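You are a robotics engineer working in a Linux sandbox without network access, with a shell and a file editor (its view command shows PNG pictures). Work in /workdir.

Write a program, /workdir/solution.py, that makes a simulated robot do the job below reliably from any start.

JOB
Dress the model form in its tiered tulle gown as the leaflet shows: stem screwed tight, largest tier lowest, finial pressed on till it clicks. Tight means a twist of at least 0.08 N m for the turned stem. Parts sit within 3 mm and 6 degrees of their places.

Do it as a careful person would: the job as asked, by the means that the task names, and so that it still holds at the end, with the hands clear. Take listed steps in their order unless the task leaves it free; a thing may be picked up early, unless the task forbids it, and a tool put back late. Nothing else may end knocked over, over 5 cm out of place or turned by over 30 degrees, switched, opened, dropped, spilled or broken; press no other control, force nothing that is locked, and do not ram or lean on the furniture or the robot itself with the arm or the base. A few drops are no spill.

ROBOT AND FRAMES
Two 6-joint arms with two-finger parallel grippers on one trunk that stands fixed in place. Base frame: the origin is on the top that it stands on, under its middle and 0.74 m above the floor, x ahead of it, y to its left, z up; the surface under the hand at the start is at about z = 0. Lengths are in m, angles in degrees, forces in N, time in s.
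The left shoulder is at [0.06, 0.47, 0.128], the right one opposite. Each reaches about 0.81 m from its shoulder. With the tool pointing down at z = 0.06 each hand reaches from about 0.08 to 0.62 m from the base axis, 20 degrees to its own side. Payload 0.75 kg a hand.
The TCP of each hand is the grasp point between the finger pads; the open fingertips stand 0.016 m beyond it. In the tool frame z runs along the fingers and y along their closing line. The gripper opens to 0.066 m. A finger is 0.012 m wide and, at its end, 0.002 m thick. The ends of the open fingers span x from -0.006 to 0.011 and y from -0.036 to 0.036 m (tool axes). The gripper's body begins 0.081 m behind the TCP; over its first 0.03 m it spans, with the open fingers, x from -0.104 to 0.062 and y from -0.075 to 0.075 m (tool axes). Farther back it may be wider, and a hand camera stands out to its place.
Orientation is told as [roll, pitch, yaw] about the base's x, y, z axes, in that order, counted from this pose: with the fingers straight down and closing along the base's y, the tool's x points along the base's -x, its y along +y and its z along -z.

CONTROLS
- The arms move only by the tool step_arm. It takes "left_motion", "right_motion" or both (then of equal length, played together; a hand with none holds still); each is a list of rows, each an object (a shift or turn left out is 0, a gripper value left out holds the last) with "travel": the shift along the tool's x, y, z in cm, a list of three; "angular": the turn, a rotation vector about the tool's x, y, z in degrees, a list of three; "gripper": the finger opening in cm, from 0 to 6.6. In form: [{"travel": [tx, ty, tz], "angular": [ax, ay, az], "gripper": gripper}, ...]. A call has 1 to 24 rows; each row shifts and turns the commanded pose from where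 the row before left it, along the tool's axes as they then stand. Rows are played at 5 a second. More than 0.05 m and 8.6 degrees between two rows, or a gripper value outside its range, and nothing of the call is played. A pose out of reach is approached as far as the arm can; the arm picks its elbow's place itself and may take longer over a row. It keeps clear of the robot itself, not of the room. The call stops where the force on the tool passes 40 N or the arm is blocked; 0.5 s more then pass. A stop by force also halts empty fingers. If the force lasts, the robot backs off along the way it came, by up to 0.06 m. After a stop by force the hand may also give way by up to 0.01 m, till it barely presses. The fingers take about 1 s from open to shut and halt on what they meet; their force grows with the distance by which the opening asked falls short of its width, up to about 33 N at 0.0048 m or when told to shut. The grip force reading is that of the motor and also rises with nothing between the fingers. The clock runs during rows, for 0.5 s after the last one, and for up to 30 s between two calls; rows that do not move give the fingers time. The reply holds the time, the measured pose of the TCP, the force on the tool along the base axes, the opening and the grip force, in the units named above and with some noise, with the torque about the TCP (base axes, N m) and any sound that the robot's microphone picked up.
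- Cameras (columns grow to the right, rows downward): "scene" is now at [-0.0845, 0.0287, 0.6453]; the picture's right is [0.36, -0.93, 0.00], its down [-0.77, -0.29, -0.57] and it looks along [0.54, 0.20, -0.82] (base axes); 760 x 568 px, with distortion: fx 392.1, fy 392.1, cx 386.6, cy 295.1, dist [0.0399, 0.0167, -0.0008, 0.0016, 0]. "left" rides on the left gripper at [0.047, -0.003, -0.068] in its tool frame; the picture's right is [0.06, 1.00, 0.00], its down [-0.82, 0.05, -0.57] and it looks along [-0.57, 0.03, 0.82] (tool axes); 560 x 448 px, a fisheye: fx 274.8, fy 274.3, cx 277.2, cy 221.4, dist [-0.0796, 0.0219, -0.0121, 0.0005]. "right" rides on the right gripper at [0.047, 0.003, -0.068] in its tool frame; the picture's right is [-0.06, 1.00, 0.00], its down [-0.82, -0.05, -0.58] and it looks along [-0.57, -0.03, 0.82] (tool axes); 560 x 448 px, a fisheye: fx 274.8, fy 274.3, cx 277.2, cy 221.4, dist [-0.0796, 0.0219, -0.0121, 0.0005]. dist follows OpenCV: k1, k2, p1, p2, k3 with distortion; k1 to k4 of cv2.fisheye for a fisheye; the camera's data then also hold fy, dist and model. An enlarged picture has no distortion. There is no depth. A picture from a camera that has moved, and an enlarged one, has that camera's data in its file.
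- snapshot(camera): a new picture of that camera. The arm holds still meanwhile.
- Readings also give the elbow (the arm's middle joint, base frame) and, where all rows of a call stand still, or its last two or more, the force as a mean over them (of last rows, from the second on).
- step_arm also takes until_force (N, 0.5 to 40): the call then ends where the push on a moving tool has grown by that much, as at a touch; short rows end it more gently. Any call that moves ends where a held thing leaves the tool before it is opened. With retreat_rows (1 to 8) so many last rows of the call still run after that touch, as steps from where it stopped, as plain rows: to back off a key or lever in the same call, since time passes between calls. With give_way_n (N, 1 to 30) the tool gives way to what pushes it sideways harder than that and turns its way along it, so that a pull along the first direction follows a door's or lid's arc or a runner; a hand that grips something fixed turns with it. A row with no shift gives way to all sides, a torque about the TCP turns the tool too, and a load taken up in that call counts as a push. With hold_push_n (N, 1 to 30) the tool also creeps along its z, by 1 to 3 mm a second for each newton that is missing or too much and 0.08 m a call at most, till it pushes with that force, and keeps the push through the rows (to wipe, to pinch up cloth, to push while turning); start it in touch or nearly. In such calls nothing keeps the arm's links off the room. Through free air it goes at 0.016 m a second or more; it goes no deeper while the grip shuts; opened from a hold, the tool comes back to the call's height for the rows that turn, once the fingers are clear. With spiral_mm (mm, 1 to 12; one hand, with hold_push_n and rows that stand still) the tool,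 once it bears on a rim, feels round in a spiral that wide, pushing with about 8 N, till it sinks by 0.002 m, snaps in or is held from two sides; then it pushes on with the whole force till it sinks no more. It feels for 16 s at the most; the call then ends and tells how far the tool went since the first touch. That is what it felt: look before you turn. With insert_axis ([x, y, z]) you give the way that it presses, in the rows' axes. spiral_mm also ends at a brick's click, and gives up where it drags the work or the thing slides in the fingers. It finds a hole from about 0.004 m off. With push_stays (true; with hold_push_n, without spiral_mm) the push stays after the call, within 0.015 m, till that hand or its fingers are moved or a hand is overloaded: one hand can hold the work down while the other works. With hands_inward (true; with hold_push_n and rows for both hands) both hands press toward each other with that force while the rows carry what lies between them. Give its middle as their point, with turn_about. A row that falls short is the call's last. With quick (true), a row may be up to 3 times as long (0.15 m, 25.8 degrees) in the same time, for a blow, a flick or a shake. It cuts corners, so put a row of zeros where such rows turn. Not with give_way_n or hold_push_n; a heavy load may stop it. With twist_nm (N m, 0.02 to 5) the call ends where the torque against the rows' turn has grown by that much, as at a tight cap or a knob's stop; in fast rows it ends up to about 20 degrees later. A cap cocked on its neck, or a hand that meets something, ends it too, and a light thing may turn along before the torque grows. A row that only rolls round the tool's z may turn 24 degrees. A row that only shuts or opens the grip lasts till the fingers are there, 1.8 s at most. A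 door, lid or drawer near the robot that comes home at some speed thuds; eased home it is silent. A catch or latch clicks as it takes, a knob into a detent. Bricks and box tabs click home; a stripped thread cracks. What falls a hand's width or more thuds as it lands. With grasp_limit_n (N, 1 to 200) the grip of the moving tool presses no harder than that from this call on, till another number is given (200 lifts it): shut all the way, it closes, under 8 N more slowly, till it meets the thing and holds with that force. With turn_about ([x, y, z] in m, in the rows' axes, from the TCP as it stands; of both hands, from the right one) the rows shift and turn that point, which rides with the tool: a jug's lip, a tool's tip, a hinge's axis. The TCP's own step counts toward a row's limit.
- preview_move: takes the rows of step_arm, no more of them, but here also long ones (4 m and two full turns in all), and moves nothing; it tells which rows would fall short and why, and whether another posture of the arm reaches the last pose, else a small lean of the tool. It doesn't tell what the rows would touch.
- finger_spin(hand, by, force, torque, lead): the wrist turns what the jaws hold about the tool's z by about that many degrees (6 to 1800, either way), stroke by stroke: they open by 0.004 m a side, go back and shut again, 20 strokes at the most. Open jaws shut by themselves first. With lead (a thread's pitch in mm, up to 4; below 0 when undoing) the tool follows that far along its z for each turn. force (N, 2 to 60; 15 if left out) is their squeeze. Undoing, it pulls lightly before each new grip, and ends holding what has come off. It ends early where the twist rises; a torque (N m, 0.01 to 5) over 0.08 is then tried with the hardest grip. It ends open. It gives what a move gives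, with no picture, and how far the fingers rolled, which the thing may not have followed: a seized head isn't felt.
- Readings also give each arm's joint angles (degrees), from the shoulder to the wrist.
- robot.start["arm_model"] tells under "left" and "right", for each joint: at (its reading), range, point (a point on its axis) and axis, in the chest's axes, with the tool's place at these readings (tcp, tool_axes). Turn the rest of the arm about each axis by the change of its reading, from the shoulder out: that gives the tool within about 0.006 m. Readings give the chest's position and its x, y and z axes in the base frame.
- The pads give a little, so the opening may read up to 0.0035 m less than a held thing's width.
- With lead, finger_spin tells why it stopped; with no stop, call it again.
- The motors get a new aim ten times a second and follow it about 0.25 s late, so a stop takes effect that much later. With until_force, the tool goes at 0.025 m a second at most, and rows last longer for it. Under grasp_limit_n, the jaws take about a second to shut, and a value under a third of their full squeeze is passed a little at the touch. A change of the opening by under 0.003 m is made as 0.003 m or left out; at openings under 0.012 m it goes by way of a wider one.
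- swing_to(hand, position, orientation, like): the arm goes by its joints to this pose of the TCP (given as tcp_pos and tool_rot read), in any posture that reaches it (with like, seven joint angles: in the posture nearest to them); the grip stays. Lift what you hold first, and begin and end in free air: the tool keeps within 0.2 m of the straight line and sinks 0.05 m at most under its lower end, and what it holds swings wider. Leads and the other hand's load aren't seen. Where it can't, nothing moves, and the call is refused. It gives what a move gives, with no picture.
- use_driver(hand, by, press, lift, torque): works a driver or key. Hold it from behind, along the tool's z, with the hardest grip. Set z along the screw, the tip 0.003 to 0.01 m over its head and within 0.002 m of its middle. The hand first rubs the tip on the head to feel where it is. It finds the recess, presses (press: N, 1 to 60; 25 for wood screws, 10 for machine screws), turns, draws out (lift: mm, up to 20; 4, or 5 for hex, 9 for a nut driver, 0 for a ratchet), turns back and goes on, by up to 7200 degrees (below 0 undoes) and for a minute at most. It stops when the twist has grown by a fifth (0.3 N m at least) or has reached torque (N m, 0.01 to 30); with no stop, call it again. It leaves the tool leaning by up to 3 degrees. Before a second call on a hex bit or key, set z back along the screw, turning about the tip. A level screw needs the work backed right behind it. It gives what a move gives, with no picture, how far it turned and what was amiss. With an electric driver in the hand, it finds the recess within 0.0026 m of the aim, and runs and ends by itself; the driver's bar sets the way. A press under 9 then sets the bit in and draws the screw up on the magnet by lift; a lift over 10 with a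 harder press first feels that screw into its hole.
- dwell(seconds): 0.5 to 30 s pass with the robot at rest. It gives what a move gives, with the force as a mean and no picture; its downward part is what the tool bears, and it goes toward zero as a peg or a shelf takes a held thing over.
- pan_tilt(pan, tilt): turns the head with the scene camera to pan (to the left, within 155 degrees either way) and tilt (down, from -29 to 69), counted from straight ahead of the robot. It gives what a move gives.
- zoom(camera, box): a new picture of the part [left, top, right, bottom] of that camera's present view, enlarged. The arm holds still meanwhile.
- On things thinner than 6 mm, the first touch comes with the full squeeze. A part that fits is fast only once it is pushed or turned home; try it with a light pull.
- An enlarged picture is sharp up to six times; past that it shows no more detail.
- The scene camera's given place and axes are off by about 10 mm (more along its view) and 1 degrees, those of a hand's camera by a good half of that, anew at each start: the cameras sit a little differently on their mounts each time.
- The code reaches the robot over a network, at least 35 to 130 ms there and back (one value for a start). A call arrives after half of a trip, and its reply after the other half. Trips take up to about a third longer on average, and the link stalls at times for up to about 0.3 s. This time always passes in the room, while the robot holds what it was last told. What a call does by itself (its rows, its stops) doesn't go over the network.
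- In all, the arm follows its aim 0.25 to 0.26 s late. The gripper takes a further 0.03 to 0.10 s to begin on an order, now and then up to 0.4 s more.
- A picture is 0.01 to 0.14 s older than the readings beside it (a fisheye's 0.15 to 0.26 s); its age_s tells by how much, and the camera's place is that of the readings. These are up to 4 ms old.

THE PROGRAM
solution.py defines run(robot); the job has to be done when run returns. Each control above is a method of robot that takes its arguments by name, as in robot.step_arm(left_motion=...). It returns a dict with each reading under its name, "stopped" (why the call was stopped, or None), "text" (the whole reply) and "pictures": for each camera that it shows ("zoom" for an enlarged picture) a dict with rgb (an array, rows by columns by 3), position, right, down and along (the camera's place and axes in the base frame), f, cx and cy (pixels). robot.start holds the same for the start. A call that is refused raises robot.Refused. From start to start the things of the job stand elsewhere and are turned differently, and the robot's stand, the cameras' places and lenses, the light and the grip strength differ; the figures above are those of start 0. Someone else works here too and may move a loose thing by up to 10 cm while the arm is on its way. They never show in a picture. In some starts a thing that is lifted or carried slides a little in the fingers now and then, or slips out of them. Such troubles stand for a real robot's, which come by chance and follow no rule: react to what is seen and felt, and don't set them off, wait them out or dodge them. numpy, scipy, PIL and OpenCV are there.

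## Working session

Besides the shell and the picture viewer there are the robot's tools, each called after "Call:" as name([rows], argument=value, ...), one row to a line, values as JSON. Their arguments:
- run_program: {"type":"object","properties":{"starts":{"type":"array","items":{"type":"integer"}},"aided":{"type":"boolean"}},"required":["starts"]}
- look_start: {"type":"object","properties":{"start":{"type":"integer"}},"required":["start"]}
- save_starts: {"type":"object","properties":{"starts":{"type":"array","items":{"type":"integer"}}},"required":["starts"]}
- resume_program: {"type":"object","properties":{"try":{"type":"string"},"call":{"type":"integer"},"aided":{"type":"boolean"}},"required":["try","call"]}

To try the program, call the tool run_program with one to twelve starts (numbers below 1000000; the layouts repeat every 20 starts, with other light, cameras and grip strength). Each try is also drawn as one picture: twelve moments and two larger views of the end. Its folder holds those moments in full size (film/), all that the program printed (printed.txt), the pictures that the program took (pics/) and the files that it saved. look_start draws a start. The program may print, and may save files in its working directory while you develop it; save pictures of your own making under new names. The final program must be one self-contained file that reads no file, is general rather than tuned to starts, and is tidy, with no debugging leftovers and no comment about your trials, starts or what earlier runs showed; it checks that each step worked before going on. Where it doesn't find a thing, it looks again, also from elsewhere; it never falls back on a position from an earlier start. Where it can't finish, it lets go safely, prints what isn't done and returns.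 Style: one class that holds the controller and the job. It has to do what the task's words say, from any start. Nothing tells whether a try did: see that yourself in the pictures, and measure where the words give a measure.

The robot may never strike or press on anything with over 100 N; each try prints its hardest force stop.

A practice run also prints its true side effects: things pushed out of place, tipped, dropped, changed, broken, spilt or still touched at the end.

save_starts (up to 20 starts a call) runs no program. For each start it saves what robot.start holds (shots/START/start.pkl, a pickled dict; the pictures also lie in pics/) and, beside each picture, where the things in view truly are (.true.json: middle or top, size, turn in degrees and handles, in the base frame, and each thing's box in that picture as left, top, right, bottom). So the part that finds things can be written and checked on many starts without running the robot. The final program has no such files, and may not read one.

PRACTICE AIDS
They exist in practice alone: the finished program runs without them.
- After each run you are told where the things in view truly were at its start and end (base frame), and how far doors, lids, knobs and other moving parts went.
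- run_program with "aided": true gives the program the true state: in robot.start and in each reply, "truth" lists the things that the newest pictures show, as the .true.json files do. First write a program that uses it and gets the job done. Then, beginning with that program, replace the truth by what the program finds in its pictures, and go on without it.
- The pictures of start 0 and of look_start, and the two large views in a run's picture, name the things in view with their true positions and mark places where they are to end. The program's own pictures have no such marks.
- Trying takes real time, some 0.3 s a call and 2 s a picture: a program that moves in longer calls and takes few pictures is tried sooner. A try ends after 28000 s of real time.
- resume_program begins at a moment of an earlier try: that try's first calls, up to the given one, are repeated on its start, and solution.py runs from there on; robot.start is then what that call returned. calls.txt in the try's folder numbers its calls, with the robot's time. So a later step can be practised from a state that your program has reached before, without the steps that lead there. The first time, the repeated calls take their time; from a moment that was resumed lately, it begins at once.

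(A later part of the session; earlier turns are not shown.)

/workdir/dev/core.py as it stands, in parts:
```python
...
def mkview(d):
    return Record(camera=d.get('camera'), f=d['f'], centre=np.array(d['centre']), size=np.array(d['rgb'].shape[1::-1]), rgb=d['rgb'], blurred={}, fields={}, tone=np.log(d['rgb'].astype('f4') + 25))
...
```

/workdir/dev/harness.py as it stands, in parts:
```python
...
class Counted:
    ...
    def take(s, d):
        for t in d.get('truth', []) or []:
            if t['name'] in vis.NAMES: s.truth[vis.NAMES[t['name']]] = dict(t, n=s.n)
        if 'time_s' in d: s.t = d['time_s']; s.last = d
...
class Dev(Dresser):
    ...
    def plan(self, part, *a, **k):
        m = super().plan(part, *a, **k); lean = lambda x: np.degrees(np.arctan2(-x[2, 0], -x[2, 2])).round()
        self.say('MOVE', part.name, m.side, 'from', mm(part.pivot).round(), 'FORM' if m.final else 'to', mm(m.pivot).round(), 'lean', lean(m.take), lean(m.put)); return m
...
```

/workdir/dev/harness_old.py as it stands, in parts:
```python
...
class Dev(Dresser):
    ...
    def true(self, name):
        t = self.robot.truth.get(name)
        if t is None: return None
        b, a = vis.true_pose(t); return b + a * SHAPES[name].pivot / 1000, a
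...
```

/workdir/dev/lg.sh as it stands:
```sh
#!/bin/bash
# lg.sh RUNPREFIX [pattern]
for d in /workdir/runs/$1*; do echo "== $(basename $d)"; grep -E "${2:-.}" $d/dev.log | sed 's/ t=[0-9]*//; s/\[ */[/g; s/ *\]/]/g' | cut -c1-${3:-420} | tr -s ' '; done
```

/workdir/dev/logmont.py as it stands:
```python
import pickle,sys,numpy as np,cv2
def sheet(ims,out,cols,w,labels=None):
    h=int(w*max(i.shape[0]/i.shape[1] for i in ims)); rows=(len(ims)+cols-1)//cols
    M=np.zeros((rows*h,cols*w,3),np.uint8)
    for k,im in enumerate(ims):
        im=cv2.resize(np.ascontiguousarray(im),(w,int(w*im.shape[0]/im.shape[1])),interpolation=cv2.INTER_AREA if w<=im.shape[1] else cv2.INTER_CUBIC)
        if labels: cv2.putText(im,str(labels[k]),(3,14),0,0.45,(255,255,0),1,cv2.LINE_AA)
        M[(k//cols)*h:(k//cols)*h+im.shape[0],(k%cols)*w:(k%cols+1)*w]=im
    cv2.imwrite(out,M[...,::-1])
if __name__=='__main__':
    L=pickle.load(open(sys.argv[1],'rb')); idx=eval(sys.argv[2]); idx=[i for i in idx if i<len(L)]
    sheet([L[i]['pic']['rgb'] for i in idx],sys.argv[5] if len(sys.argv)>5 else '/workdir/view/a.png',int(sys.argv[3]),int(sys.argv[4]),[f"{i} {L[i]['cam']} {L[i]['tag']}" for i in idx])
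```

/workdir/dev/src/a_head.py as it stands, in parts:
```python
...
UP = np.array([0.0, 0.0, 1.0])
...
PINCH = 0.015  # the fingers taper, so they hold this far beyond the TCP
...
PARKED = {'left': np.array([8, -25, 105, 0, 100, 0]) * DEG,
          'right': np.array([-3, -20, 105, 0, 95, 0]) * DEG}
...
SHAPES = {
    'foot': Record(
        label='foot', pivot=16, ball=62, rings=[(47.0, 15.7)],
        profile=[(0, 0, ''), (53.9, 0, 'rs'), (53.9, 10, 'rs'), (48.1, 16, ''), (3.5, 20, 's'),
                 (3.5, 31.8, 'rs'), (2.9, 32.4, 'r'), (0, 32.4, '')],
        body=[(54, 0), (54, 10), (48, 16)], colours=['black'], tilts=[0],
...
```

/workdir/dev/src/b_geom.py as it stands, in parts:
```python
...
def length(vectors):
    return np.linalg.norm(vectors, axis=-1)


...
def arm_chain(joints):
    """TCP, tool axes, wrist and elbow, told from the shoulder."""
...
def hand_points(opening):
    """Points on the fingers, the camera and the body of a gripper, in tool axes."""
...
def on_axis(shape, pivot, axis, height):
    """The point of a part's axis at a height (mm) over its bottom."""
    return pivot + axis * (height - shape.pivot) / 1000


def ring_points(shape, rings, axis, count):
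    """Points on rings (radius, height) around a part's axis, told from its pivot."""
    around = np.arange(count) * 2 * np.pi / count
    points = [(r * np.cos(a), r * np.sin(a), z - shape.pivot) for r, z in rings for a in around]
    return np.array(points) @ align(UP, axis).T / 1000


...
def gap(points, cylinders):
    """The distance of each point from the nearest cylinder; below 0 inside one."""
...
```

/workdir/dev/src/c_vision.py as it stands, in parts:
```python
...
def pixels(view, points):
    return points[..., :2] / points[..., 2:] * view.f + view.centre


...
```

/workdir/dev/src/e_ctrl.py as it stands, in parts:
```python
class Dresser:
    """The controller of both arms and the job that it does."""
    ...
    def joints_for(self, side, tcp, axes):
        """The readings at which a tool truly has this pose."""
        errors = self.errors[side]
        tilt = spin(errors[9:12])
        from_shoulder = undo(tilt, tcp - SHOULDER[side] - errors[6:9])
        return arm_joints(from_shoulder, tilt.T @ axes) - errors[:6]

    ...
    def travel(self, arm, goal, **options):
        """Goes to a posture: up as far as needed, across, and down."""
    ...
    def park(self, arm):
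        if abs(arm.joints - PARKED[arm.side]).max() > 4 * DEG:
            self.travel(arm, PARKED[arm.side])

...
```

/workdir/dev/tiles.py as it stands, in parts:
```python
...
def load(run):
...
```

```bash
cd /workdir/dev; cat core.py; cat > t14.py <<'EOF'
import pickle, collections, re
from core import *
out = pickle.load(open('/workdir/runs/030_start44/prev.pkl','rb'))
c = collections.Counter(re.sub(r'[-\d.]+','#',t or 'None') for q,t in out)
for k,v in c.most_common(): print(v, repr(k[:400]))
np.set_printoptions(precision=0, suppress=True, linewidth=200)
for q,t in out:
    if t and 'body' in t:
        tcp, axes, wrist, elbow = arm_chain(q)
        print(np.degrees(q), 'tcp r,z', (1000*length(tcp[:2])).round(), (1000*(tcp[2]+.128)).round(), 'wrist', (1000*length(wrist[:2])).round(), (1000*(wrist[2]+.128)).round(), re.findall(r'row[s]? [^:]*', t)[:2])
EOF
python3 t14.py
```

```text
import glob
exec(''.join(open(_f).read() for _f in sorted(glob.glob('/workdir/dev/src/[a-y]_*.py'))))
np.set_printoptions(precision=3, suppress=True, linewidth=200)
def mkview(d):
    return Record(camera=d.get('camera'), f=d['f'], centre=np.array(d['centre']), size=np.array(d['rgb'].shape[1::-1]), rgb=d['rgb'], blurred={}, fields={}, tone=np.log(d['rgb'].astype('f4') + 25))
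def drawfit(view, shape, pivot, axis, z=1, im=None):
    if im is None: im = cv2.resize((255 * (view.rgb / 255.) ** 0.7).astype('u1'), None, fx=z, fy=z, interpolation=cv2.INTER_CUBIC)
    for u in trace(view, shape, pivot, axis, 8)[1]: cv2.circle(im, tuple((((u + .5) * z - .5) * 16).round().astype(int).tolist()), 14, (0, 255, 0), -1, cv2.LINE_AA, 4)
    return im
463 'every row is in reach'
19 "left hand would fall short: row # (row #: the arm would meet the robot's body; short by # m and # degrees; no clear posture reaches the last pose from here; it does with the tool turned by [#, #, #] degrees about the base axes)"
18 "left hand would fall short: row # (row #: the arm would meet the robot's body; short by # m and # degrees; no clear posture reaches the last pose from here)"
[ -38.  -25.  160.   45.   69. -133.] tcp r,z 166.0 71.0 wrist 141.0 214.0 ['row 4 (row 4']
[ -39.  -21.  151.   23.   78. -148.] tcp r,z 122.0 72.0 wrist 178.0 238.0 ['row 4 (row 4']
[ -89.  -66.  152.   34.  108. -109.] tcp r,z 107.0 162.0 wrist 49.0 323.0 ['row 4 (row 4']
[ 32.  -6. 147. -23.  85. 161.] tcp r,z 115.0 70.0 wrist 217.0 199.0 ['row 4 (row 4']
[-75. -30. 159.  30.  47. -92.] tcp r,z 175.0 44.0 wrist 134.0 228.0 ['row 4 (row 4']
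[ -81.  -39.  155.   14.   67. -104.] tcp r,z 128.0 75.0 wrist 127.0 269.0 ['row 4 (row 4']
[-67. -26. 158.  15.  52.  63.] tcp r,z 138.0 27.0 wrist 145.0 222.0 ['row 4 (row 4']
[-111.  -33.  163.   37.   38.  -78.] tcp r,z 190.0 43.0 wrist 115.0 219.0 ['row 4 (row 4']
[ -58.  -35.  151.    2.   64. -101.] tcp r,z 143.0 75.0 wrist 144.0 275.0 ['row 4 (row 4']
[ -54.  -27.  154.    3.   55. -113.] tcp r,z 154.0 45.0 wrist 157.0 245.0 ['row 4 (row 4']
[ 47. -19. 151. -28.  77. -35.] tcp r,z 135.0 72.0 wrist 182.0 231.0 ['row 4 (row 4']
[ -64.    3.  149.   43.   65. -153.] tcp r,z 189.0 22.0 wrist 218.0 160.0 ['row 4 (row 4']
[ 46. -34. 151.  -3.  70. -18.] tcp r,z 121.0 75.0 wrist 147.0 273.0 ['row 4 (row 4']
[-23. -33. 164. -15.  32.  36.] tcp r,z 174.0 26.0 wrist 113.0 215.0 ['row 4 (row 4']
[-38. -35. 151.   1.  63. 116.] tcp r,z 148.0 75.0 wrist 146.0 275.0 ['row 4 (row 4']
[-62. -35. 152.  -2.  67. -30.] tcp r,z 133.0 75.0 wrist 144.0 275.0 ['row 4 (row 4']
[-63. -25. 154.  -5.  65. -15.] tcp r,z 117.0 45.0 wrist 161.0 239.0 ['row 4 (row 4']
[ 18. -29. 150. -10.  74. -31.] tcp r,z 120.0 74.0 wrist 163.0 266.0 ['row 4 (row 4']
[ -8. -39. 153.   0.  66.  98.] tcp r,z 131.0 75.0 wrist 131.0 275.0 ['row 4 (row 4']
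[-31. -30. 150.   4.  74.  14.] tcp r,z 115.0 75.0 wrist 163.0 268.0 ['row 4 (row 4']
[-24. -28. 154.   3.  59.  21.] tcp r,z 137.0 45.0 wrist 155.0 244.0 ['row 4 (row 4']
[  1. -26. 160. -36.  57. 122.] tcp r,z 156.0 43.0 wrist 136.0 215.0 ['row 4 (row 4']
[-11. -22. 153. -18.  62. -44.] tcp r,z 140.0 44.0 wrist 168.0 232.0 ['row 4 (row 4']
[-53. -34. 157. -33.  67. -62.] tcp r,z 150.0 73.0 wrist 134.0 245.0 ['row 4 (row 4']
[-52. -15. 149.  13.  68.  23.] tcp r,z 133.0 44.0 wrist 197.0 225.0 ['row 4 (row 4']
[-51. -27. 159. -16.  45.  79.] tcp r,z 160.0 27.0 wrist 139.0 222.0 ['row 4 (row 4']
[ -73.   -4.  152.   36.   63. -150.] tcp r,z 163.0 24.0 wrist 196.0 178.0 ['row 4 (row 4']
[ -79.   -5.  148.   25.   72. -156.] tcp r,z 140.0 41.0 wrist 214.0 194.0 ['row 4 (row 4']
[-74. -27. 154.  -3.  62. -16.] tcp r,z 125.0 45.0 wrist 155.0 242.0 ['row 4 (row 4']
[ 26. -35. 156. -29.  67. -65.] tcp r,z 145.0 73.0 wrist 132.0 252.0 ['row 4 (row 4']
[ -6. -13. 148. -29.  78. 148.] tcp r,z 148.0 71.0 wrist 203.0 224.0 ['row 4 (row 4']
[-51. -13. 150.  12.  61.  23.] tcp r,z 138.0 26.0 wrist 194.0 213.0 ['row 4 (row 4']
[-40. -17. 158. -42.  48. 122.] tcp r,z 186.0 25.0 wrist 160.0 199.0 ['row 4 (row 4']
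[ 55. -24. 153. -26.  76. 143.] tcp r,z 126.0 72.0 wrist 168.0 238.0 ['row 4 (row 4']
[ -32.  -26.  160.   46.   68. -131.] tcp r,z 169.0 71.0 wrist 137.0 215.0 ['row 4 (row 4']
[-88. -25. 156.  -0.  49. -50.] tcp r,z 152.0 27.0 wrist 153.0 227.0 ['row 4 (row 4']
[-34.  -3. 145. -18.  76. 164.] tcp r,z 125.0 41.0 wrist 227.0 192.0 ['row 4 (row 4']
```

```bash
cd /workdir/dev; cat > t14.py <<'EOF'
import pickle, collections, re
from core import *
out = pickle.load(open('/workdir/runs/030_start44/prev.pkl','rb'))
Q = np.array([q for q,t in out]); bad = np.array(['body' in t for q,t in out])
short = np.array([float(re.search(r'short by ([\d.]+) m', t).group(1)) if 'body' in t else 0 for q,t in out])
tcp, axes, wrist, elbow = arm_chain(Q)
P = hand_points(0.042)
H = tcp[:,None] + np.einsum('nij,pj->npi', axes, P) + [0,0,.128]
res=[]
for R in np.arange(0.04,0.11,0.005):
  for top in np.arange(0.08,0.24,0.01):
    g = gap(H, [(0,0,R,top)]).min(1)
    thr = g[bad].max()
    res.append(((g[~bad]<=thr).sum(), R, top, thr))
for r in sorted(res)[:8]: print(r)
# sphere at the shoulder
for z0 in (0.06,0.08,0.1,0.128,0.14):
    g = length(H-[0,0,z0]).min(1); print('sphere', z0, g[bad].max(), (g[~bad]<=g[bad].max()).sum())
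# exact box distance to axis segment
def boxdist(points):
    loc = np.einsum('nji,npj->npi', axes, points - (tcp+[0,0,.128])[:,None])
    lo, hi = np.array([-.104,-.075,-.125]), np.array([.062,.075,-.081])
    return length(np.maximum(np.maximum(lo-loc, loc-hi),0))
for z0,z1 in ((0,0.1),(0,.128),(0,.15),(0.05,.128)):
    pts = np.linspace([0,0,z0],[0,0,z1],12)[None]
    g = boxdist(pts).min(1); print('box', z0,z1, g[bad].max(), (g[~bad]<=g[bad].max()).sum())
# current model
g = gap(H, [(0,0,r,t) for r,t in ((0.108, 0.01), (0.088, 0.035), (0.072, 0.08), (0.05, 0.17))]).min(1)
print(np.sort(g[bad]).round(3)); print(np.histogram(g[~bad], np.arange(0,0.07,0.005))[0])
print(short[bad])
EOF
python3 t14.py; grep -n "PRINT\|NOTE" /workdir/runs/029_start53/dev.log | cut -c1-330 | head -30
```

```text
(np.int64(156), np.float64(0.045), np.float64(0.08), np.float32(0.06670942))
(np.int64(156), np.float64(0.05499999999999999), np.float64(0.09), np.float32(0.056709424))
(np.int64(156), np.float64(0.06499999999999999), np.float64(0.09999999999999999), np.float32(0.046709426))
(np.int64(156), np.float64(0.07499999999999998), np.float64(0.10999999999999999), np.float32(0.03670942))
(np.int64(156), np.float64(0.08499999999999998), np.float64(0.11999999999999998), np.float32(0.026709422))
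(np.int64(156), np.float64(0.09499999999999997), np.float64(0.12999999999999998), np.float32(0.016709425))
(np.int64(156), np.float64(0.10499999999999998), np.float64(0.13999999999999996), np.float32(0.0067094266))
(np.int64(168), np.float64(0.049999999999999996), np.float64(0.08), np.float32(0.06623185))
sphere 0.06 0.12629433934784012 156
sphere 0.08 0.1129149407465633 143
sphere 0.1 0.11229690180073246 186
sphere 0.128 0.11264766638382245 258
sphere 0.14 0.11413872817766435 284
box 0 0.1 0.11155093575186713 159
box 0 0.128 0.1114758111954089 234
box 0 0.15 0.1114758111954089 277
box 0.05 0.128 0.1114758111954089 234
[-0.     0.     0.001  0.001  0.002  0.004  0.004  0.004  0.004  0.005  0.005  0.005  0.005  0.006  0.006  0.006  0.006  0.006  0.006  0.01   0.01   0.011  0.011  0.011  0.012  0.012  0.012  0.013
  0.017  0.017  0.017  0.017  0.019  0.02   0.021  0.023  0.023]
[18 15 17 26 34 34 35 34 34 37 40 40 16 21]
[0.007 0.021 0.005 0.032 0.007 0.016 0.032 0.004 0.005 0.011 0.018 0.006 0.016 0.012 0.004 0.008 0.025 0.024 0.013 0.032 0.011 0.027 0.023 0.008 0.022 0.014 0.019 0.019 0.012 0.008 0.007 0.017 0.006
 0.027 0.006 0.009 0.026]
89:   [189] step_arm NOTE stopped in row 3 (left hand): the held thing left the tool; the commanded pose is now the measured one
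91:[189 t=243] PRINT Setback: the left wrist stopped: stopped in row 3 (left hand): the held thing left the tool; the commanded pose is now the measured one
194:   [469] step_arm NOTE left hand out of reach, approached as far as the arm can: row 14 (row 14: the arm would meet the robot's body; short by 0.004 m and 0.0 degrees) | stopped in row 15 (left hand): the arm was blocked (arm near the robot's body); the commanded pose is now the measured one
195:[469 t=575] PRINT Setback: the left arm stopped: stopped in row 15 (left hand): the arm was blocked (arm near the robot's body); the commanded pose is now the measured one
196:   [473] step_arm NOTE left hand out of reach, approached as far as the arm can: row 11 (row 11: joint 4 at its end (1 is at the shoulder); short by 0.006 m and 5.0 degrees)
197:[473 t=585] PRINT Setback: the left arm stopped: out of reach
201:   [481] step_arm NOTE left hand out of reach, approached as far as the arm can: row 14 (row 14: the arm would meet the robot's body; short by 0.016 m and 0.0 degrees)
202:[481 t=599] PRINT Setback: the left arm stopped: out of reach
203:   [486] step_arm NOTE left hand out of reach, approached as far as the arm can: row 11 (row 11: joint 4 at its end (1 is at the shoulder); short by 0.015 m and 8.0 degrees)
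204:[486 t=609] PRINT Setback: the left arm stopped: out of reach
208:   [494] step_arm NOTE left hand out of reach, approached as far as the arm can: row 14 (row 14: the arm would meet the robot's body; short by 0.016 m and 0.0 degrees)
209:[494 t=624] PRINT Setback: the left arm stopped: out of reach
210:   [497] step_arm NOTE left hand out of reach, approached as far as the arm can: row 1 (row 1: the arm can't take that pose from this posture; short by 0.0 m and 4.0 degrees)
211:   [499] step_arm NOTE left hand out of reach, approached as far as the arm can: row 13 (row 13: joint 4 at its end (1 is at the shoulder); short by 0.007 m and 4.0 degrees)
212:[499 t=636] PRINT Setback: the left arm stopped: out of reach
216:   [507] step_arm NOTE left hand out of reach, approached as far as the arm can: row 14 (row 14: the arm would meet the robot's body; short by 0.019 m and 0.0 degrees)
217:[507 t=649] PRINT Setback: the left arm stopped: out of reach
218:   [512] step_arm NOTE left hand out of reach, approached as far as the arm can: row 12 (row 12: joint 4 at its end (1 is at the shoulder); short by 0.006 m and 5.0 degrees)
219:[512 t=660] PRINT Setback: the left arm stopped: out of reach
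223:   [520] step_arm NOTE left hand out of reach, approached as far as the arm can: row 14 (row 14: the arm would meet the robot's body; short by 0.02 m and 0.0 degrees)
224:[520 t=674] PRINT Setback: the left arm stopped: out of reach
225:   [523] step_arm NOTE left hand out of reach, approached as far as the arm can: row 1 (row 1: the arm can't take that pose from this posture; short by 0.0 m and 3.0 degrees)
227:   [527] step_arm NOTE left hand out of reach, approached as far as the arm can: row 1 (row 1: joint 4, 6 at its end (1 is at the shoulder); short by 0.013 m and 7.0 degrees)
228:[527 t=687] PRINT Setback: the left arm stopped: out of reach
232:   [534] step_arm NOTE left hand out of reach, approached as far as the arm can: row 15 (row 15: the arm would meet the robot's body; short by 0.018 m and 0.0 degrees)
233:[534 t=699] PRINT Setback: the left arm stopped: out of reach
237:   [543] step_arm NOTE left hand out of reach, approached as far as the arm can: row 14 (row 14: the arm would meet the robot's body; short by 0.017 m and 0.0 degrees)
238:[543 t=712] PRINT Setback: the left arm stopped: out of reach
239:   [548] step_arm NOTE left hand out of reach, approached as far as the arm can: row 11 (row 11: joint 4 at its end (1 is at the shoulder); short by 0.007 m and 5.0 degrees)
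240:[548 t=722] PRINT Setback: the left arm stopped: out of reach
```

```bash
cd /workdir/dev; python3 -c "
import pickle
s=pickle.load(open('/workdir/shots/0/start.pkl','rb'))
m=s['arm_model']['left']
print(m)
print(s['text'][-900:])
"; sed -n 190,200p /workdir/runs/029_start53/dev.log | cut -c1-250; grep -n "^4[67][0-9]" /workdir/runs/029_start53/calls.txt | cut -c1-200 | head -12
```

```text
{'at': [5.85, -7.88, 0.0, 82.04, 0.09, 106.31, 5.87], 'range': [[-175.0, 175.0], [-104.0, 70.0], [0.0, 0.0], [2.0, 178.0], [-175.0, 175.0], [-105.0, 126.0], [-175.0, 175.0]], 'point': [[0.06, 0.47, -0.048], [0.06, 0.47, 0.0], [0.06, 0.47, 0.0], [0.0778, 0.4682, 0.3054], [0.2692, 0.4486, 0.3599], [0.3649, 0.4388, 0.3872], [0.364, 0.4387, 0.2825]], 'axis': [[0.0, 0.0, -1.0], [0.1019, 0.9948, 0.0], [0.0, 0.0, 0.0], [0.1019, 0.9948, 0.0], [-0.957, 0.098, -0.2729], [0.1023, 0.9948, -0.0015], [0.0085, 0.0006, 1.0]], 'slides': [False, False, False, False, False, False, False], 'tcp': [0.3633, 0.4387, 0.1875], 'tool_axes': [[-1.0, -0.0008, 0.0077], [-0.0008, 1.0, -0.0006], [-0.0077, -0.0006, -1.0]]}
time_s: 0.0
left_tcp_pos: [0.3632, 0.4388, 0.3156]
left_tool_rot: [0.0, 0.4, 0.0]
left_force: [-0.2, 0.2, -0.2]
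left_ft_torque: [0.01, 0.03, 0.03]
left_grip_width: 0.0659
left_finger_force: 0.0
left_joint angles: [5.8, -7.9, 0.0, 82.0, 0.1, 106.3, 5.9]
left_elbow: [0.0781, 0.4679, 0.4329]
right_tcp_pos: [0.3957, -0.4699, 0.2041]
right_tool_rot: [-0.1, 0.7, 0.3]
right_force: [0.1, 0.7, 1.2]
right_ft_torque: [-0.05, 0.02, -0.01]
right_grip_width: 0.0659
right_finger_force: 0.2
right_joint angles: [0.1, -3.8, 0.0, 99.1, -0.1, 85.5, -0.2]
right_elbow: [0.0988, -0.4701, 0.4309]
chest position: [-0.0001, -0.0, 0.1279]
chest axes: [[1.0, 0.0, 0.0], [0.0, 1.0, 0.0], [0.0, 0.0, 1.0]]
head pan, tilt: [20.8, 55.0]
[464 t=566] DONE bodice [317.8  92.2 253.9] [0.318, 0.096, 0.228]
[465 t=567] CHECKPOINT ruff
[467 t=571]   fit scene bodice r8 pw 0.53 at [315.4  90.5 255.9] mv [-2.5 -1.7  2.1] tilt 1.6 dt 1.6
[468 t=571] MOVE ruff left from [200. 515.   7.] FORM [318.  92. 248.] lean 10.0 10.0
   [469] step_arm NOTE left hand out of reach, approached as far as the arm can: row 14 (row 14: the arm would meet the robot's body; short by 0.004 m and 0.0 degrees) | stopped in row 15 (left hand): the arm was blocked (arm near the robot's body); 
[469 t=575] PRINT Setback: the left arm stopped: stopped in row 15 (left hand): the arm was blocked (arm near the robot's body); the commanded pose is now the measured one
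   [473] step_arm NOTE left hand out of reach, approached as far as the arm can: row 11 (row 11: joint 4 at its end (1 is at the shoulder); short by 0.006 m and 5.0 degrees)
[473 t=585] PRINT Setback: the left arm stopped: out of reach
[478 t=595] CHECKPOINT ruff
[479 t=595]   fit scene bodice r8 pw 0.52 at [315.4  90.8 255.9] mv [-2.4 -1.   2.2] tilt 1.5 dt 1.5
[480 t=595] MOVE ruff left from [200. 515.   7.] FORM [318.  92. 248.] lean 10.0 10.0
460:460 562.0 s step_arm
461:461 563.1 s step_arm
462:462 564.3 s step_arm
463:463 565.6 s step_arm
464:464 565.7 s zoom
465:465 567.0 s dwell
466:466 570.9 s step_arm
467:467 571.0 s zoom
468:468 571.2 s zoom
469:469 574.9 s step_arm
470:470 575.9 s dwell
471:471 581.1 s swing_to
```

```bash
cd /workdir/dev; cat > t15.py <<'EOF'
import pickle, collections, re
from core import *
from scipy.optimize import differential_evolution
out = pickle.load(open('/workdir/runs/030_start44/prev.pkl','rb'))
Q = np.array([q for q,t in out]); bad = np.array(['body' in t for q,t in out])
short = np.array([float(re.search(r'short by ([\d.]+) m', t).group(1)) if 'body' in t else 0 for q,t in out])
tcp, axes, wrist, elbow = arm_chain(Q)
tcp = tcp + [0,0,.128]
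def dist(p):
    x, z0, z1, b0, b1 = p[:5]
    T = tcp[:,None] + np.einsum('nij,pj->npi', axes, np.linspace([x,0,z0],[x,0,z1],9))
    dz = np.maximum(np.maximum(b0 - T[...,2], T[...,2]-b1), 0)
    return np.hypot(length(T[...,:2]), dz).min(1)
def loss(p):
    g = dist(p) - p[5]
    return np.sum(np.log1p(np.exp(np.where(bad, g, -g)/0.002)))
r = differential_evolution(loss, [(-.06,.06),(-.2,0.02),(-.2,.02),(0,.1),(0,.2),(.03,.2)], seed=1, maxiter=200, tol=1e-4)
print(r.x, r.fun); g = dist(r.x)-r.x[5]
print(np.c_[g[bad], short[bad]].T.round(3)); print(np.sort(g[~bad])[:30])
EOF
python3 t15.py
```

```text
[-0.005 -0.078 -0.078  0.068  0.035  0.181] 47.392157796800646
[[-0.01  -0.011  0.024 -0.013 -0.003 -0.009 -0.026 -0.001  0.004 -0.004 -0.008  0.012 -0.002 -0.013  0.006  0.002 -0.019 -0.002 -0.006 -0.002 -0.009 -0.02  -0.011 -0.012 -0.004 -0.013 -0.009 -0.008
  -0.016 -0.013  0.005 -0.008 -0.    -0.013 -0.009 -0.011 -0.01 ]
 [ 0.007  0.021  0.005  0.032  0.007  0.016  0.032  0.004  0.005  0.011  0.018  0.006  0.016  0.012  0.004  0.008  0.025  0.024  0.013  0.032  0.011  0.027  0.023  0.008  0.022  0.014  0.019  0.019
   0.012  0.008  0.007  0.017  0.006  0.027  0.006  0.009  0.026]]
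[-0.009 -0.006 -0.005 -0.003 -0.002 -0.001 -0.     0.001  0.001  0.002  0.002  0.003  0.004  0.004  0.006  0.006  0.006  0.006  0.006  0.007  0.008  0.008  0.009  0.01   0.01   0.01   0.01   0.01
  0.011  0.011]
```

```bash
cd /workdir/dev; cat > t15.py <<'EOF'
import pickle, collections, re
from core import *
from scipy.optimize import differential_evolution
out = pickle.load(open('/workdir/runs/030_start44/prev.pkl','rb'))
Q = np.array([q for q,t in out]); bad = np.array(['body' in t for q,t in out])
short = np.array([float(re.search(r'short by ([\d.]+) m', t).group(1)) if 'body' in t else 0 for q,t in out])
tcp, axes, wrist, elbow = arm_chain(Q)
tcp = tcp + [0,0,.128]
# which single hand point separates best, against a vertical capsule?
best=[]
for x in np.arange(-0.1,0.08,0.02):
  for z in np.arange(-0.2,0.021,0.02):
    T = tcp + axes @ [x,0,z]
    for top in (0.0,0.04,0.08,0.128,0.2):
        g = np.hypot(length(T[:,:2]), np.maximum(T[:,2]-top,0))
        thr = np.percentile(g[bad], 85)
        best.append(((g[~bad]<=thr).sum(), round(x,2), round(z,2), top, round(thr,3)))
for b in sorted(best)[:8]: print(b)
def segdist(T, a, b):
    d = b-a; t = np.clip(np.sum((T-a)*d,-1)/np.sum(d*d,-1),0,1)
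    return length(T-a-t[...,None]*d)
def dist(p):
    x, y, z0, z1, top = p[:5]
    pts = np.array([(x, s*y, z) for s in (-1,1) for z in np.linspace(z0,z1,6)])
    T = tcp[:,None] + np.einsum('nij,pj->npi', axes, pts)
    return np.hypot(length(T[...,:2]), np.maximum(T[...,2]-top,0)).min(1) - p[5]
def loss(p):
    g = dist(p)
    return np.sum(np.log1p(np.exp(np.where(bad, g, -g)/0.002))*np.where(bad,3,1))
r = differential_evolution(loss, [(-.06,.06),(0,.08),(-.2,0.02),(-.2,.02),(0,.2),(.03,.2)], seed=1, maxiter=200, tol=1e-4)
print(r.x, r.fun); g = dist(r.x)
print(np.c_[g[bad], short[bad]].T.round(3)); print(np.sort(g[~bad])[:50])
EOF
python3 t15.py
```

```text
(np.int64(6), np.float64(0.0), np.float64(-0.06), 0.0, np.float64(0.191))
(np.int64(8), np.float64(0.0), np.float64(-0.08), 0.04, np.float64(0.178))
(np.int64(11), np.float64(0.0), np.float64(-0.08), 0.0, np.float64(0.203))
(np.int64(11), np.float64(0.0), np.float64(-0.04), 0.0, np.float64(0.184))
(np.int64(12), np.float64(0.0), np.float64(-0.06), 0.04, np.float64(0.173))
(np.int64(14), np.float64(0.0), np.float64(-0.1), 0.04, np.float64(0.192))
(np.int64(16), np.float64(0.0), np.float64(-0.1), 0.08, np.float64(0.173))
(np.int64(18), np.float64(-0.02), np.float64(-0.08), 0.04, np.float64(0.187))
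[-0.001  0.01  -0.076 -0.076  0.043  0.173] 89.30531607599809
[[-0.017 -0.016  0.019 -0.017 -0.008 -0.016 -0.031 -0.005 -0.001 -0.008 -0.013  0.008 -0.006 -0.014  0.002 -0.002 -0.022 -0.007 -0.011 -0.005 -0.012 -0.026 -0.017 -0.016 -0.008 -0.019 -0.013 -0.011
  -0.019 -0.016  0.    -0.011 -0.005 -0.019 -0.015 -0.016 -0.011]
 [ 0.007  0.021  0.005  0.032  0.007  0.016  0.032  0.004  0.005  0.011  0.018  0.006  0.016  0.012  0.004  0.008  0.025  0.024  0.013  0.032  0.011  0.027  0.023  0.008  0.022  0.014  0.019  0.019
   0.012  0.008  0.007  0.017  0.006  0.027  0.006  0.009  0.026]]
[-0.016 -0.011 -0.011 -0.009 -0.007 -0.005 -0.003 -0.001 -0.001 -0.001 -0.    -0.     0.     0.001  0.001  0.002  0.002  0.002  0.003  0.004  0.004  0.004  0.004  0.005  0.005  0.006  0.006  0.006
  0.007  0.007  0.008  0.008  0.009  0.01   0.01   0.01   0.011  0.011  0.011  0.011  0.011  0.011  0.011  0.012  0.012  0.012  0.012  0.012  0.012  0.012]
```

```bash
cd /workdir/dev; cat >> t15.py <<'EOF'
print('---- two pairs')
def dist2(p):
    T1 = tcp + axes @ [0,0,p[0]]; T2 = tcp + axes @ [0,0,p[3]]
    return np.minimum(length(T1-[0,0,p[1]])-p[2], length(T2-[0,0,p[4]])-p[5])
def loss2(p):
    g = dist2(p)
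    return np.sum(np.log1p(np.exp(np.where(bad, g, -g)/0.001))*np.where(bad,3,1))
r = differential_evolution(loss2, [(-.2,.02),(-.05,.1),(.05,.25),(-.2,0.02),(.05,.2),(.05,.25)], seed=1, maxiter=400, tol=1e-4)
print(r.x, r.fun); g = dist2(r.x)
print(np.c_[g[bad], short[bad]].T.round(3)); print(np.sort(g[~bad])[:50])
for zt, top in ((-0.07,0.04),(-0.07,0.06),(-0.07,0.08),(-0.06,0.06)):
    T = tcp + axes @ [0,0,zt]; g = np.hypot(length(T[:,:2]), np.maximum(T[:,2]-top,0)); print(zt, top, np.sort(g[bad])[-6:], [(g[~bad]<t).sum() for t in (0.17,0.175,0.18,0.185,0.19)])
EOF
python3 t15.py | sed -n '/two pairs/,$p'
```

```text
---- two pairs
[-0.061  0.003  0.192 -0.139  0.2    0.091] 107.63213509212397
[[-0.009 -0.014 -0.004 -0.02  -0.006 -0.011 -0.031 -0.003  0.003 -0.007 -0.01   0.004 -0.008 -0.017  0.006 -0.002 -0.028 -0.007 -0.006 -0.009 -0.017 -0.022 -0.017 -0.008 -0.014 -0.019 -0.016 -0.015
  -0.024 -0.009  0.001 -0.019 -0.005 -0.015 -0.008 -0.018 -0.019]
 [ 0.007  0.021  0.005  0.032  0.007  0.016  0.032  0.004  0.005  0.011  0.018  0.006  0.016  0.012  0.004  0.008  0.025  0.024  0.013  0.032  0.011  0.027  0.023  0.008  0.022  0.014  0.019  0.019
   0.012  0.008  0.007  0.017  0.006  0.027  0.006  0.009  0.026]]
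[-0.016 -0.009 -0.009 -0.006 -0.006 -0.004 -0.002 -0.002 -0.002 -0.001 -0.    -0.    -0.     0.002  0.002  0.002  0.002  0.004  0.004  0.005  0.005  0.005  0.006  0.006  0.006  0.006  0.006  0.007
  0.007  0.007  0.007  0.007  0.007  0.007  0.007  0.008  0.008  0.008  0.009  0.009  0.01   0.011  0.011  0.011  0.011  0.012  0.012  0.012  0.013  0.013]
-0.07 0.04 [0.177 0.178 0.179 0.181 0.19  0.192] [np.int64(4), np.int64(7), np.int64(16), np.int64(29), np.int64(49)]
-0.07 0.06 [0.167 0.17  0.171 0.172 0.174 0.188] [np.int64(17), np.int64(35), np.int64(53), np.int64(76), np.int64(104)]
-0.07 0.08 [0.161 0.163 0.164 0.164 0.171 0.187] [np.int64(56), np.int64(73), np.int64(93), np.int64(116), np.int64(145)]
-0.06 0.06 [0.165 0.166 0.169 0.169 0.173 0.187] [np.int64(32), np.int64(50), np.int64(77), np.int64(99), np.int64(117)]
```

```bash
cd /workdir/dev; cat > t16.py <<'EOF'
import pickle
from core import *
import __main__
d = pickle.load(open('/workdir/runs/029_start53/states/465.pkl','rb'))
D = Dresser(Record(start=pickle.load(open('/workdir/shots/0/start.pkl','rb'))))
D.__dict__.update({k:v for k,v in d.items() if k not in('n','truth')})
for p in D.parts.values(): p.shape = SHAPES[p.name]
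part = D.parts['ruff']; m = D.plan(part); arm = D.arms['left']
np.set_printoptions(precision=0, suppress=True, linewidth=200)
tcp = on_axis(part.shape, part.pivot, part.axis, part.shape.grip) - PINCH*m.take[:,2]
low, high = D.joints_for('left', tcp, m.take), D.joints_for('left', tcp+0.05*UP, m.take)
print(np.degrees(low), np.degrees(high))
def follow(arm, path, **kw): print(np.degrees(np.array(path))); arm.joints = arm.aim = path[-1]
D.follow = follow
arm.joints = arm.aim = PARKED['left']
D.travel(arm, high, grip=0.042); D.park(arm)
EOF
python3 t16.py
```

```text
[   3.  -24.  157.   15.   51. -104.] [   3.  -33.  151.   13.   66. -100.]
[[   3.  -39.  142.   12.   81.  -97.]
 [   3.  -38.  145.   12.   76.  -98.]
 [   3.  -36.  148.   12.   71.  -99.]
 [   3.  -33.  151.   13.   66. -100.]]
[[  3. -36. 148.  12.  71. -99.]
 [  3. -38. 145.  12.  76. -98.]
 [  3. -39. 142.  12.  81. -97.]
 [  8. -25. 105.   0. 100.   0.]]
```

```bash
cd /workdir/dev; cat > t17.py <<'EOF'
import pickle, glob, os
from core import *
from logmont import sheet
ims=[];lab=[]
for f in sorted(glob.glob('/workdir/runs/029*/fits/*.pkl')):
    d = pickle.load(open(f,'rb'))
    if d.get('name') not in ('bodice','ruff','choker') or not d['fit']: continue
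    place, ax = d['pose']; p = place + ax @ d['fit']['pivot']; a = ax @ d['fit']['axis']
    if p[2] < 0.2 or not d['worn'] or d['fit']['power']<0.3: continue
    rgb = cv2.imread(f[:-4]+'.raw.webp')[...,::-1]
    v = mkview(dict(d['view'], rgb=rgb))
    sh = SHAPES[d['name']]
    def tone(r, z):   # z over the table
        base = d['fit']['pivot'] + d['fit']['axis']*(z - sh.base - sh.pivot)/1000
        pts = base + ring_points(Record(pivot=0), [(r,0)], d['fit']['axis'], 24)
        pts = pts[np.argsort(length(pts))[:12]]
        u = pixels(v, pts).astype('f4')
        return np.median(cv2.remap(v.tone.mean(2), u[None], None, cv2.INTER_LINEAR))
    print(f.split('/')[3][-2:], os.path.basename(f)[:-4], f"pw {d['fit']['power']:.2f} z {1000*p[2]-sh.base-sh.pivot:.1f}", 'neck top %.2f'%tone(5,260), 'ruff hub %.2f'%tone(12,247), 'pearls %.2f'%tone(11,256), 'shoulder %.2f' % tone(10,241))
    if d['view']['camera']!='scene' or len(ims)<4: ims.append((255*(rgb/255.)**.7).astype('u1')); lab.append(f.split('/')[3][-2:]+os.path.basename(f)[:-4])
sheet(ims[:20], '/workdir/view/a.png', 5, 280, lab[:20])
EOF
python3 t17.py
```

```text
40 0416_left_bodice pw 0.48 z -0.4 neck top 4.93 ruff hub 4.93 pearls 4.89 shoulder 4.77
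40 0419_scene_bodice pw 0.49 z 1.4 neck top 5.04 ruff hub 4.84 pearls 4.73 shoulder 4.88
40 0447_left_ruff pw 0.46 z -0.2 neck top 4.84 ruff hub 3.99 pearls 4.04 shoulder 3.95
40 0450_scene_ruff pw 0.52 z 5.8 neck top 5.03 ruff hub 3.91 pearls 4.38 shoulder 3.98
40 0460_left_choker pw 0.42 z 1.2 neck top 5.08 ruff hub 3.86 pearls 4.47 shoulder 4.09
40 0463_scene_ruff pw 0.51 z 5.8 neck top 5.02 ruff hub 3.89 pearls 4.38 shoulder 3.98
40 0466_scene_choker pw 0.49 z -1.8 neck top 5.04 ruff hub 3.94 pearls 4.39 shoulder 3.96
40 0501_scene_choker pw 0.50 z -1.8 neck top 5.04 ruff hub 3.91 pearls 4.39 shoulder 3.95
40 0522_scene_choker pw 0.45 z -0.4 neck top 5.04 ruff hub 3.89 pearls 4.39 shoulder 3.97
40 0545_left_choker pw 0.32 z -3.2 neck top 4.78 ruff hub 3.99 pearls 3.98 shoulder 4.01
44 0478_left_bodice pw 0.51 z -0.2 neck top 4.73 ruff hub 4.64 pearls 4.59 shoulder 4.57
44 0481_scene_bodice pw 0.57 z 3.3 neck top 4.98 ruff hub 4.65 pearls 4.59 shoulder 4.84
44 0511_left_ruff pw 0.46 z 0.1 neck top 4.74 ruff hub 3.77 pearls 4.18 shoulder 3.79
44 0514_scene_ruff pw 0.52 z 7.2 neck top 4.96 ruff hub 3.83 pearls 4.42 shoulder 4.00
44 0529_scene_ruff pw 0.54 z 6.6 neck top 4.94 ruff hub 3.87 pearls 4.42 shoulder 4.00
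44 0544_scene_ruff pw 0.51 z 6.6 neck top 4.97 ruff hub 3.83 pearls 4.43 shoulder 4.00
44 0559_scene_ruff pw 0.53 z 6.0 neck top 5.01 ruff hub 3.84 pearls 4.40 shoulder 3.98
44 0575_scene_ruff pw 0.53 z 5.8 neck top 4.95 ruff hub 3.80 pearls 4.42 shoulder 3.99
44 0592_scene_ruff pw 0.53 z 6.4 neck top 4.98 ruff hub 3.80 pearls 4.44 shoulder 3.98
44 0606_scene_ruff pw 0.53 z 5.7 neck top 4.99 ruff hub 3.83 pearls 4.43 shoulder 3.95
44 0620_scene_ruff pw 0.52 z 5.2 neck top 4.99 ruff hub 3.84 pearls 4.40 shoulder 3.98
44 0638_scene_ruff pw 0.51 z 6.5 neck top 4.97 ruff hub 3.84 pearls 4.43 shoulder 3.95
44 0655_scene_ruff pw 0.52 z 5.1 neck top 4.97 ruff hub 3.83 pearls 4.40 shoulder 4.01
44 0670_scene_ruff pw 0.53 z 6.3 neck top 4.97 ruff hub 3.82 pearls 4.42 shoulder 3.99
44 0687_scene_ruff pw 0.52 z 6.2 neck top 4.98 ruff hub 3.86 pearls 4.41 shoulder 3.94
44 0701_scene_ruff pw 0.53 z 5.2 neck top 4.98 ruff hub 3.83 pearls 4.44 shoulder 4.00
44 0716_scene_ruff pw 0.53 z 6.3 neck top 4.99 ruff hub 3.85 pearls 4.39 shoulder 3.95
44 0732_scene_ruff pw 0.52 z 5.8 neck top 4.97 ruff hub 3.85 pearls 4.40 shoulder 3.96
53 0464_left_bodice pw 0.55 z -0.7 neck top 4.89 ruff hub 4.75 pearls 4.77 shoulder 4.73
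53 0467_scene_bodice pw 0.53 z 1.9 neck top 5.14 ruff hub 4.87 pearls 4.89 shoulder 5.04
53 0479_scene_bodice pw 0.52 z 1.9 neck top 5.14 ruff hub 4.87 pearls 4.88 shoulder 5.05
53 0492_scene_bodice pw 0.52 z 1.9 neck top 5.14 ruff hub 4.87 pearls 4.87 shoulder 5.04
53 0505_scene_bodice pw 0.52 z 1.6 neck top 5.15 ruff hub 4.88 pearls 4.88 shoulder 5.04
53 0518_scene_bodice pw 0.52 z 1.3 neck top 5.14 ruff hub 4.88 pearls 4.88 shoulder 5.01
53 0532_scene_bodice pw 0.52 z 1.5 neck top 5.13 ruff hub 4.87 pearls 4.88 shoulder 5.02
53 0541_scene_bodice pw 0.51 z 1.1 neck top 5.13 ruff hub 4.87 pearls 4.88 shoulder 5.02
53 0554_scene_bodice pw 0.53 z 1.2 neck top 5.14 ruff hub 4.87 pearls 4.88 shoulder 5.02
```

View /workdir/view/a.png

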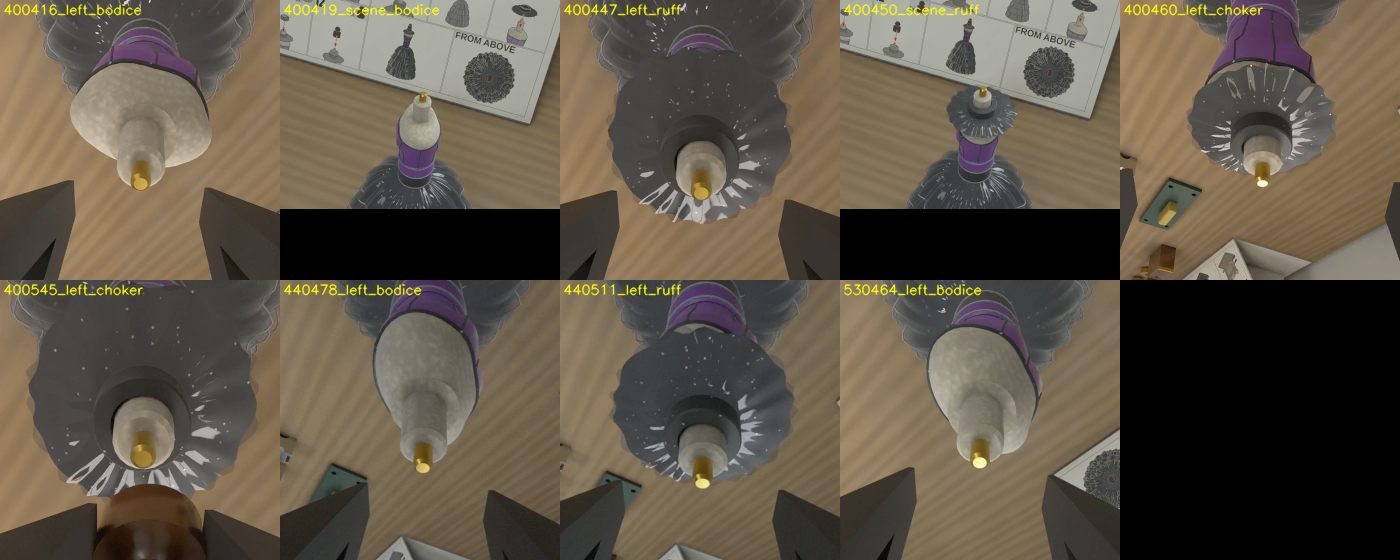

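```bash
cd /workdir; dev/lg.sh 029 'SCREW' 1500; python3 - <<'EOF'
import json
d=json.load(open('/workdir/shots/0/pics/000_scene.true.json')) if False else None
import glob
f=glob.glob('/workdir/shots/0/**/*scene*.true.json',recursive=True)[0]
for t in json.load(open(f))[:3] if isinstance(json.load(open(f)),list) else json.load(open(f))['things'][:3]: print(t)
EOF
ls runs/029_start44; tail -5 runs/029_start44/printed.txt; grep -n "finger_spin" dev/x*.py | cut -c1-220
```

```text
== 029_start40
[203] SCREW -140:0.00 -95:-0.01 -51:0.05 -7:0.02 37:0.02 81:0.03 125:0.07 140:0.03 -140:-0.05 -96:0.04 -52:0.00 -8:0.02 36:0.06 80:0.06 124:0.02 140:0.02 -140:0.02 -96:0.02 -52:0.05 -8:-0.02 36:0.04 80:0.05 124:0.02 140:0.04 -140:-0.04 -96:0.06 -52:0.04 -8:0.00 36:0.03 80:0.01 124:0.12 140:0.15 -140:0.00 -125:0.21 -110:0.14
== 029_start44
[194] SCREW -140:-0.03 -95:0.05 -51:0.03 -7:0.00 37:0.02 81:0.01 125:0.03 140:0.03 -140:-0.04 -95:0.04 -51:0.04 -7:0.06 37:0.01 81:0.04 125:0.03 140:0.01 -140:0.01 -96:0.05 -52:0.05 -8:0.01 36:0.01 80:0.03 124:0.05 140:0.04 -140:-0.01 -96:0.00 -52:0.04 -8:0.04 36:0.02 80:-0.01 124:0.07 140:0.15 -140:0.00 -125:0.16 -110:0.01 -95:0.13 -80:0.08 -65:0.04
[238] SCREW -140:0.01 -95:0.15 -80:0.23 -65:0.19
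== 029_start53
[189] SCREW -140:-0.01 -96:0.04 -52:0.02 -8:0.02 36:0.03 80:0.03 124:0.02 140:0.03 -140:-0.01 -96:0.04 -52:-0.02 -8:0.04 36:0.03 80:0.04 124:0.04 140:0.00 -140:-0.01 -96:0.05 -52:0.01 -8:0.02 36:0.03 80:0.06 124:0.02 140:0.06 -140:0.04 -96:-0.02 -52:-0.01 -8:0.07 36:-0.01 80:0.05 124:0.00 140:0.01 -140:-0.01 -96:0.20 -81:0.13 -66:0.12 -51:0.06
[235] SCREW -140:-0.03 -96:0.11 -52:0.16 -37:0.17 -22:0.18
{'name': 'model form foot', 'centre': [0.288, 0.11, 0.017], 'size': [0.108, 0.108, 0.033], 'yaw': -93.0, 'tilt': 0, 'foot_top_z': [0.0, 0.033], 'box': [393, 307, 453, 361]}
{'name': 'hoop cage', 'centre': [0.185, -0.145, 0.038], 'size': [0.112, 0.112, 0.076], 'yaw': 103.0, 'tilt': 0, 'foot_top_z': [0.0, 0.076], 'box': [524, 405, 603, 483]}
{'name': 'largest tulle tier', 'centre': [0.391, 0.477, 0.056], 'size': [0.16, 0.16, 0.112], 'yaw': -140.0, 'tilt': 0, 'foot_top_z': [0.0, 0.112], 'box': [233, 203, 313, 275]}
calls.txt
dev.log
film
film.png
fits
pics
printed.txt
solution.py
states
Setback: the left arm stopped: stopped in row 2 (left hand): the force on the tool passed its limit at 49 N (the readings are from after the stop); the commanded pose is now the measured one
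Setback: the left arm stopped: stopped in row 2 (left hand): the force on the tool passed its limit at 42 N (the readings are from after the stop); the commanded pose is now the measured one
Setback: the left arm stopped: stopped in row 2 (left hand): the force on the tool passed its limit at 47 N (the readings are from after the stop); the commanded pose is now the measured one
Setback: the left arm stopped: stopped in row 2 (left hand): the force on the tool passed its limit at 42 N (the readings are from after the stop); the commanded pose is now the measured one
Not done: pearl choker, finial
dev/x3.py:14:        r = D.read(D.robot.finger_spin(hand='left', by=360, force=20, lead=2, torque=0.15))
```

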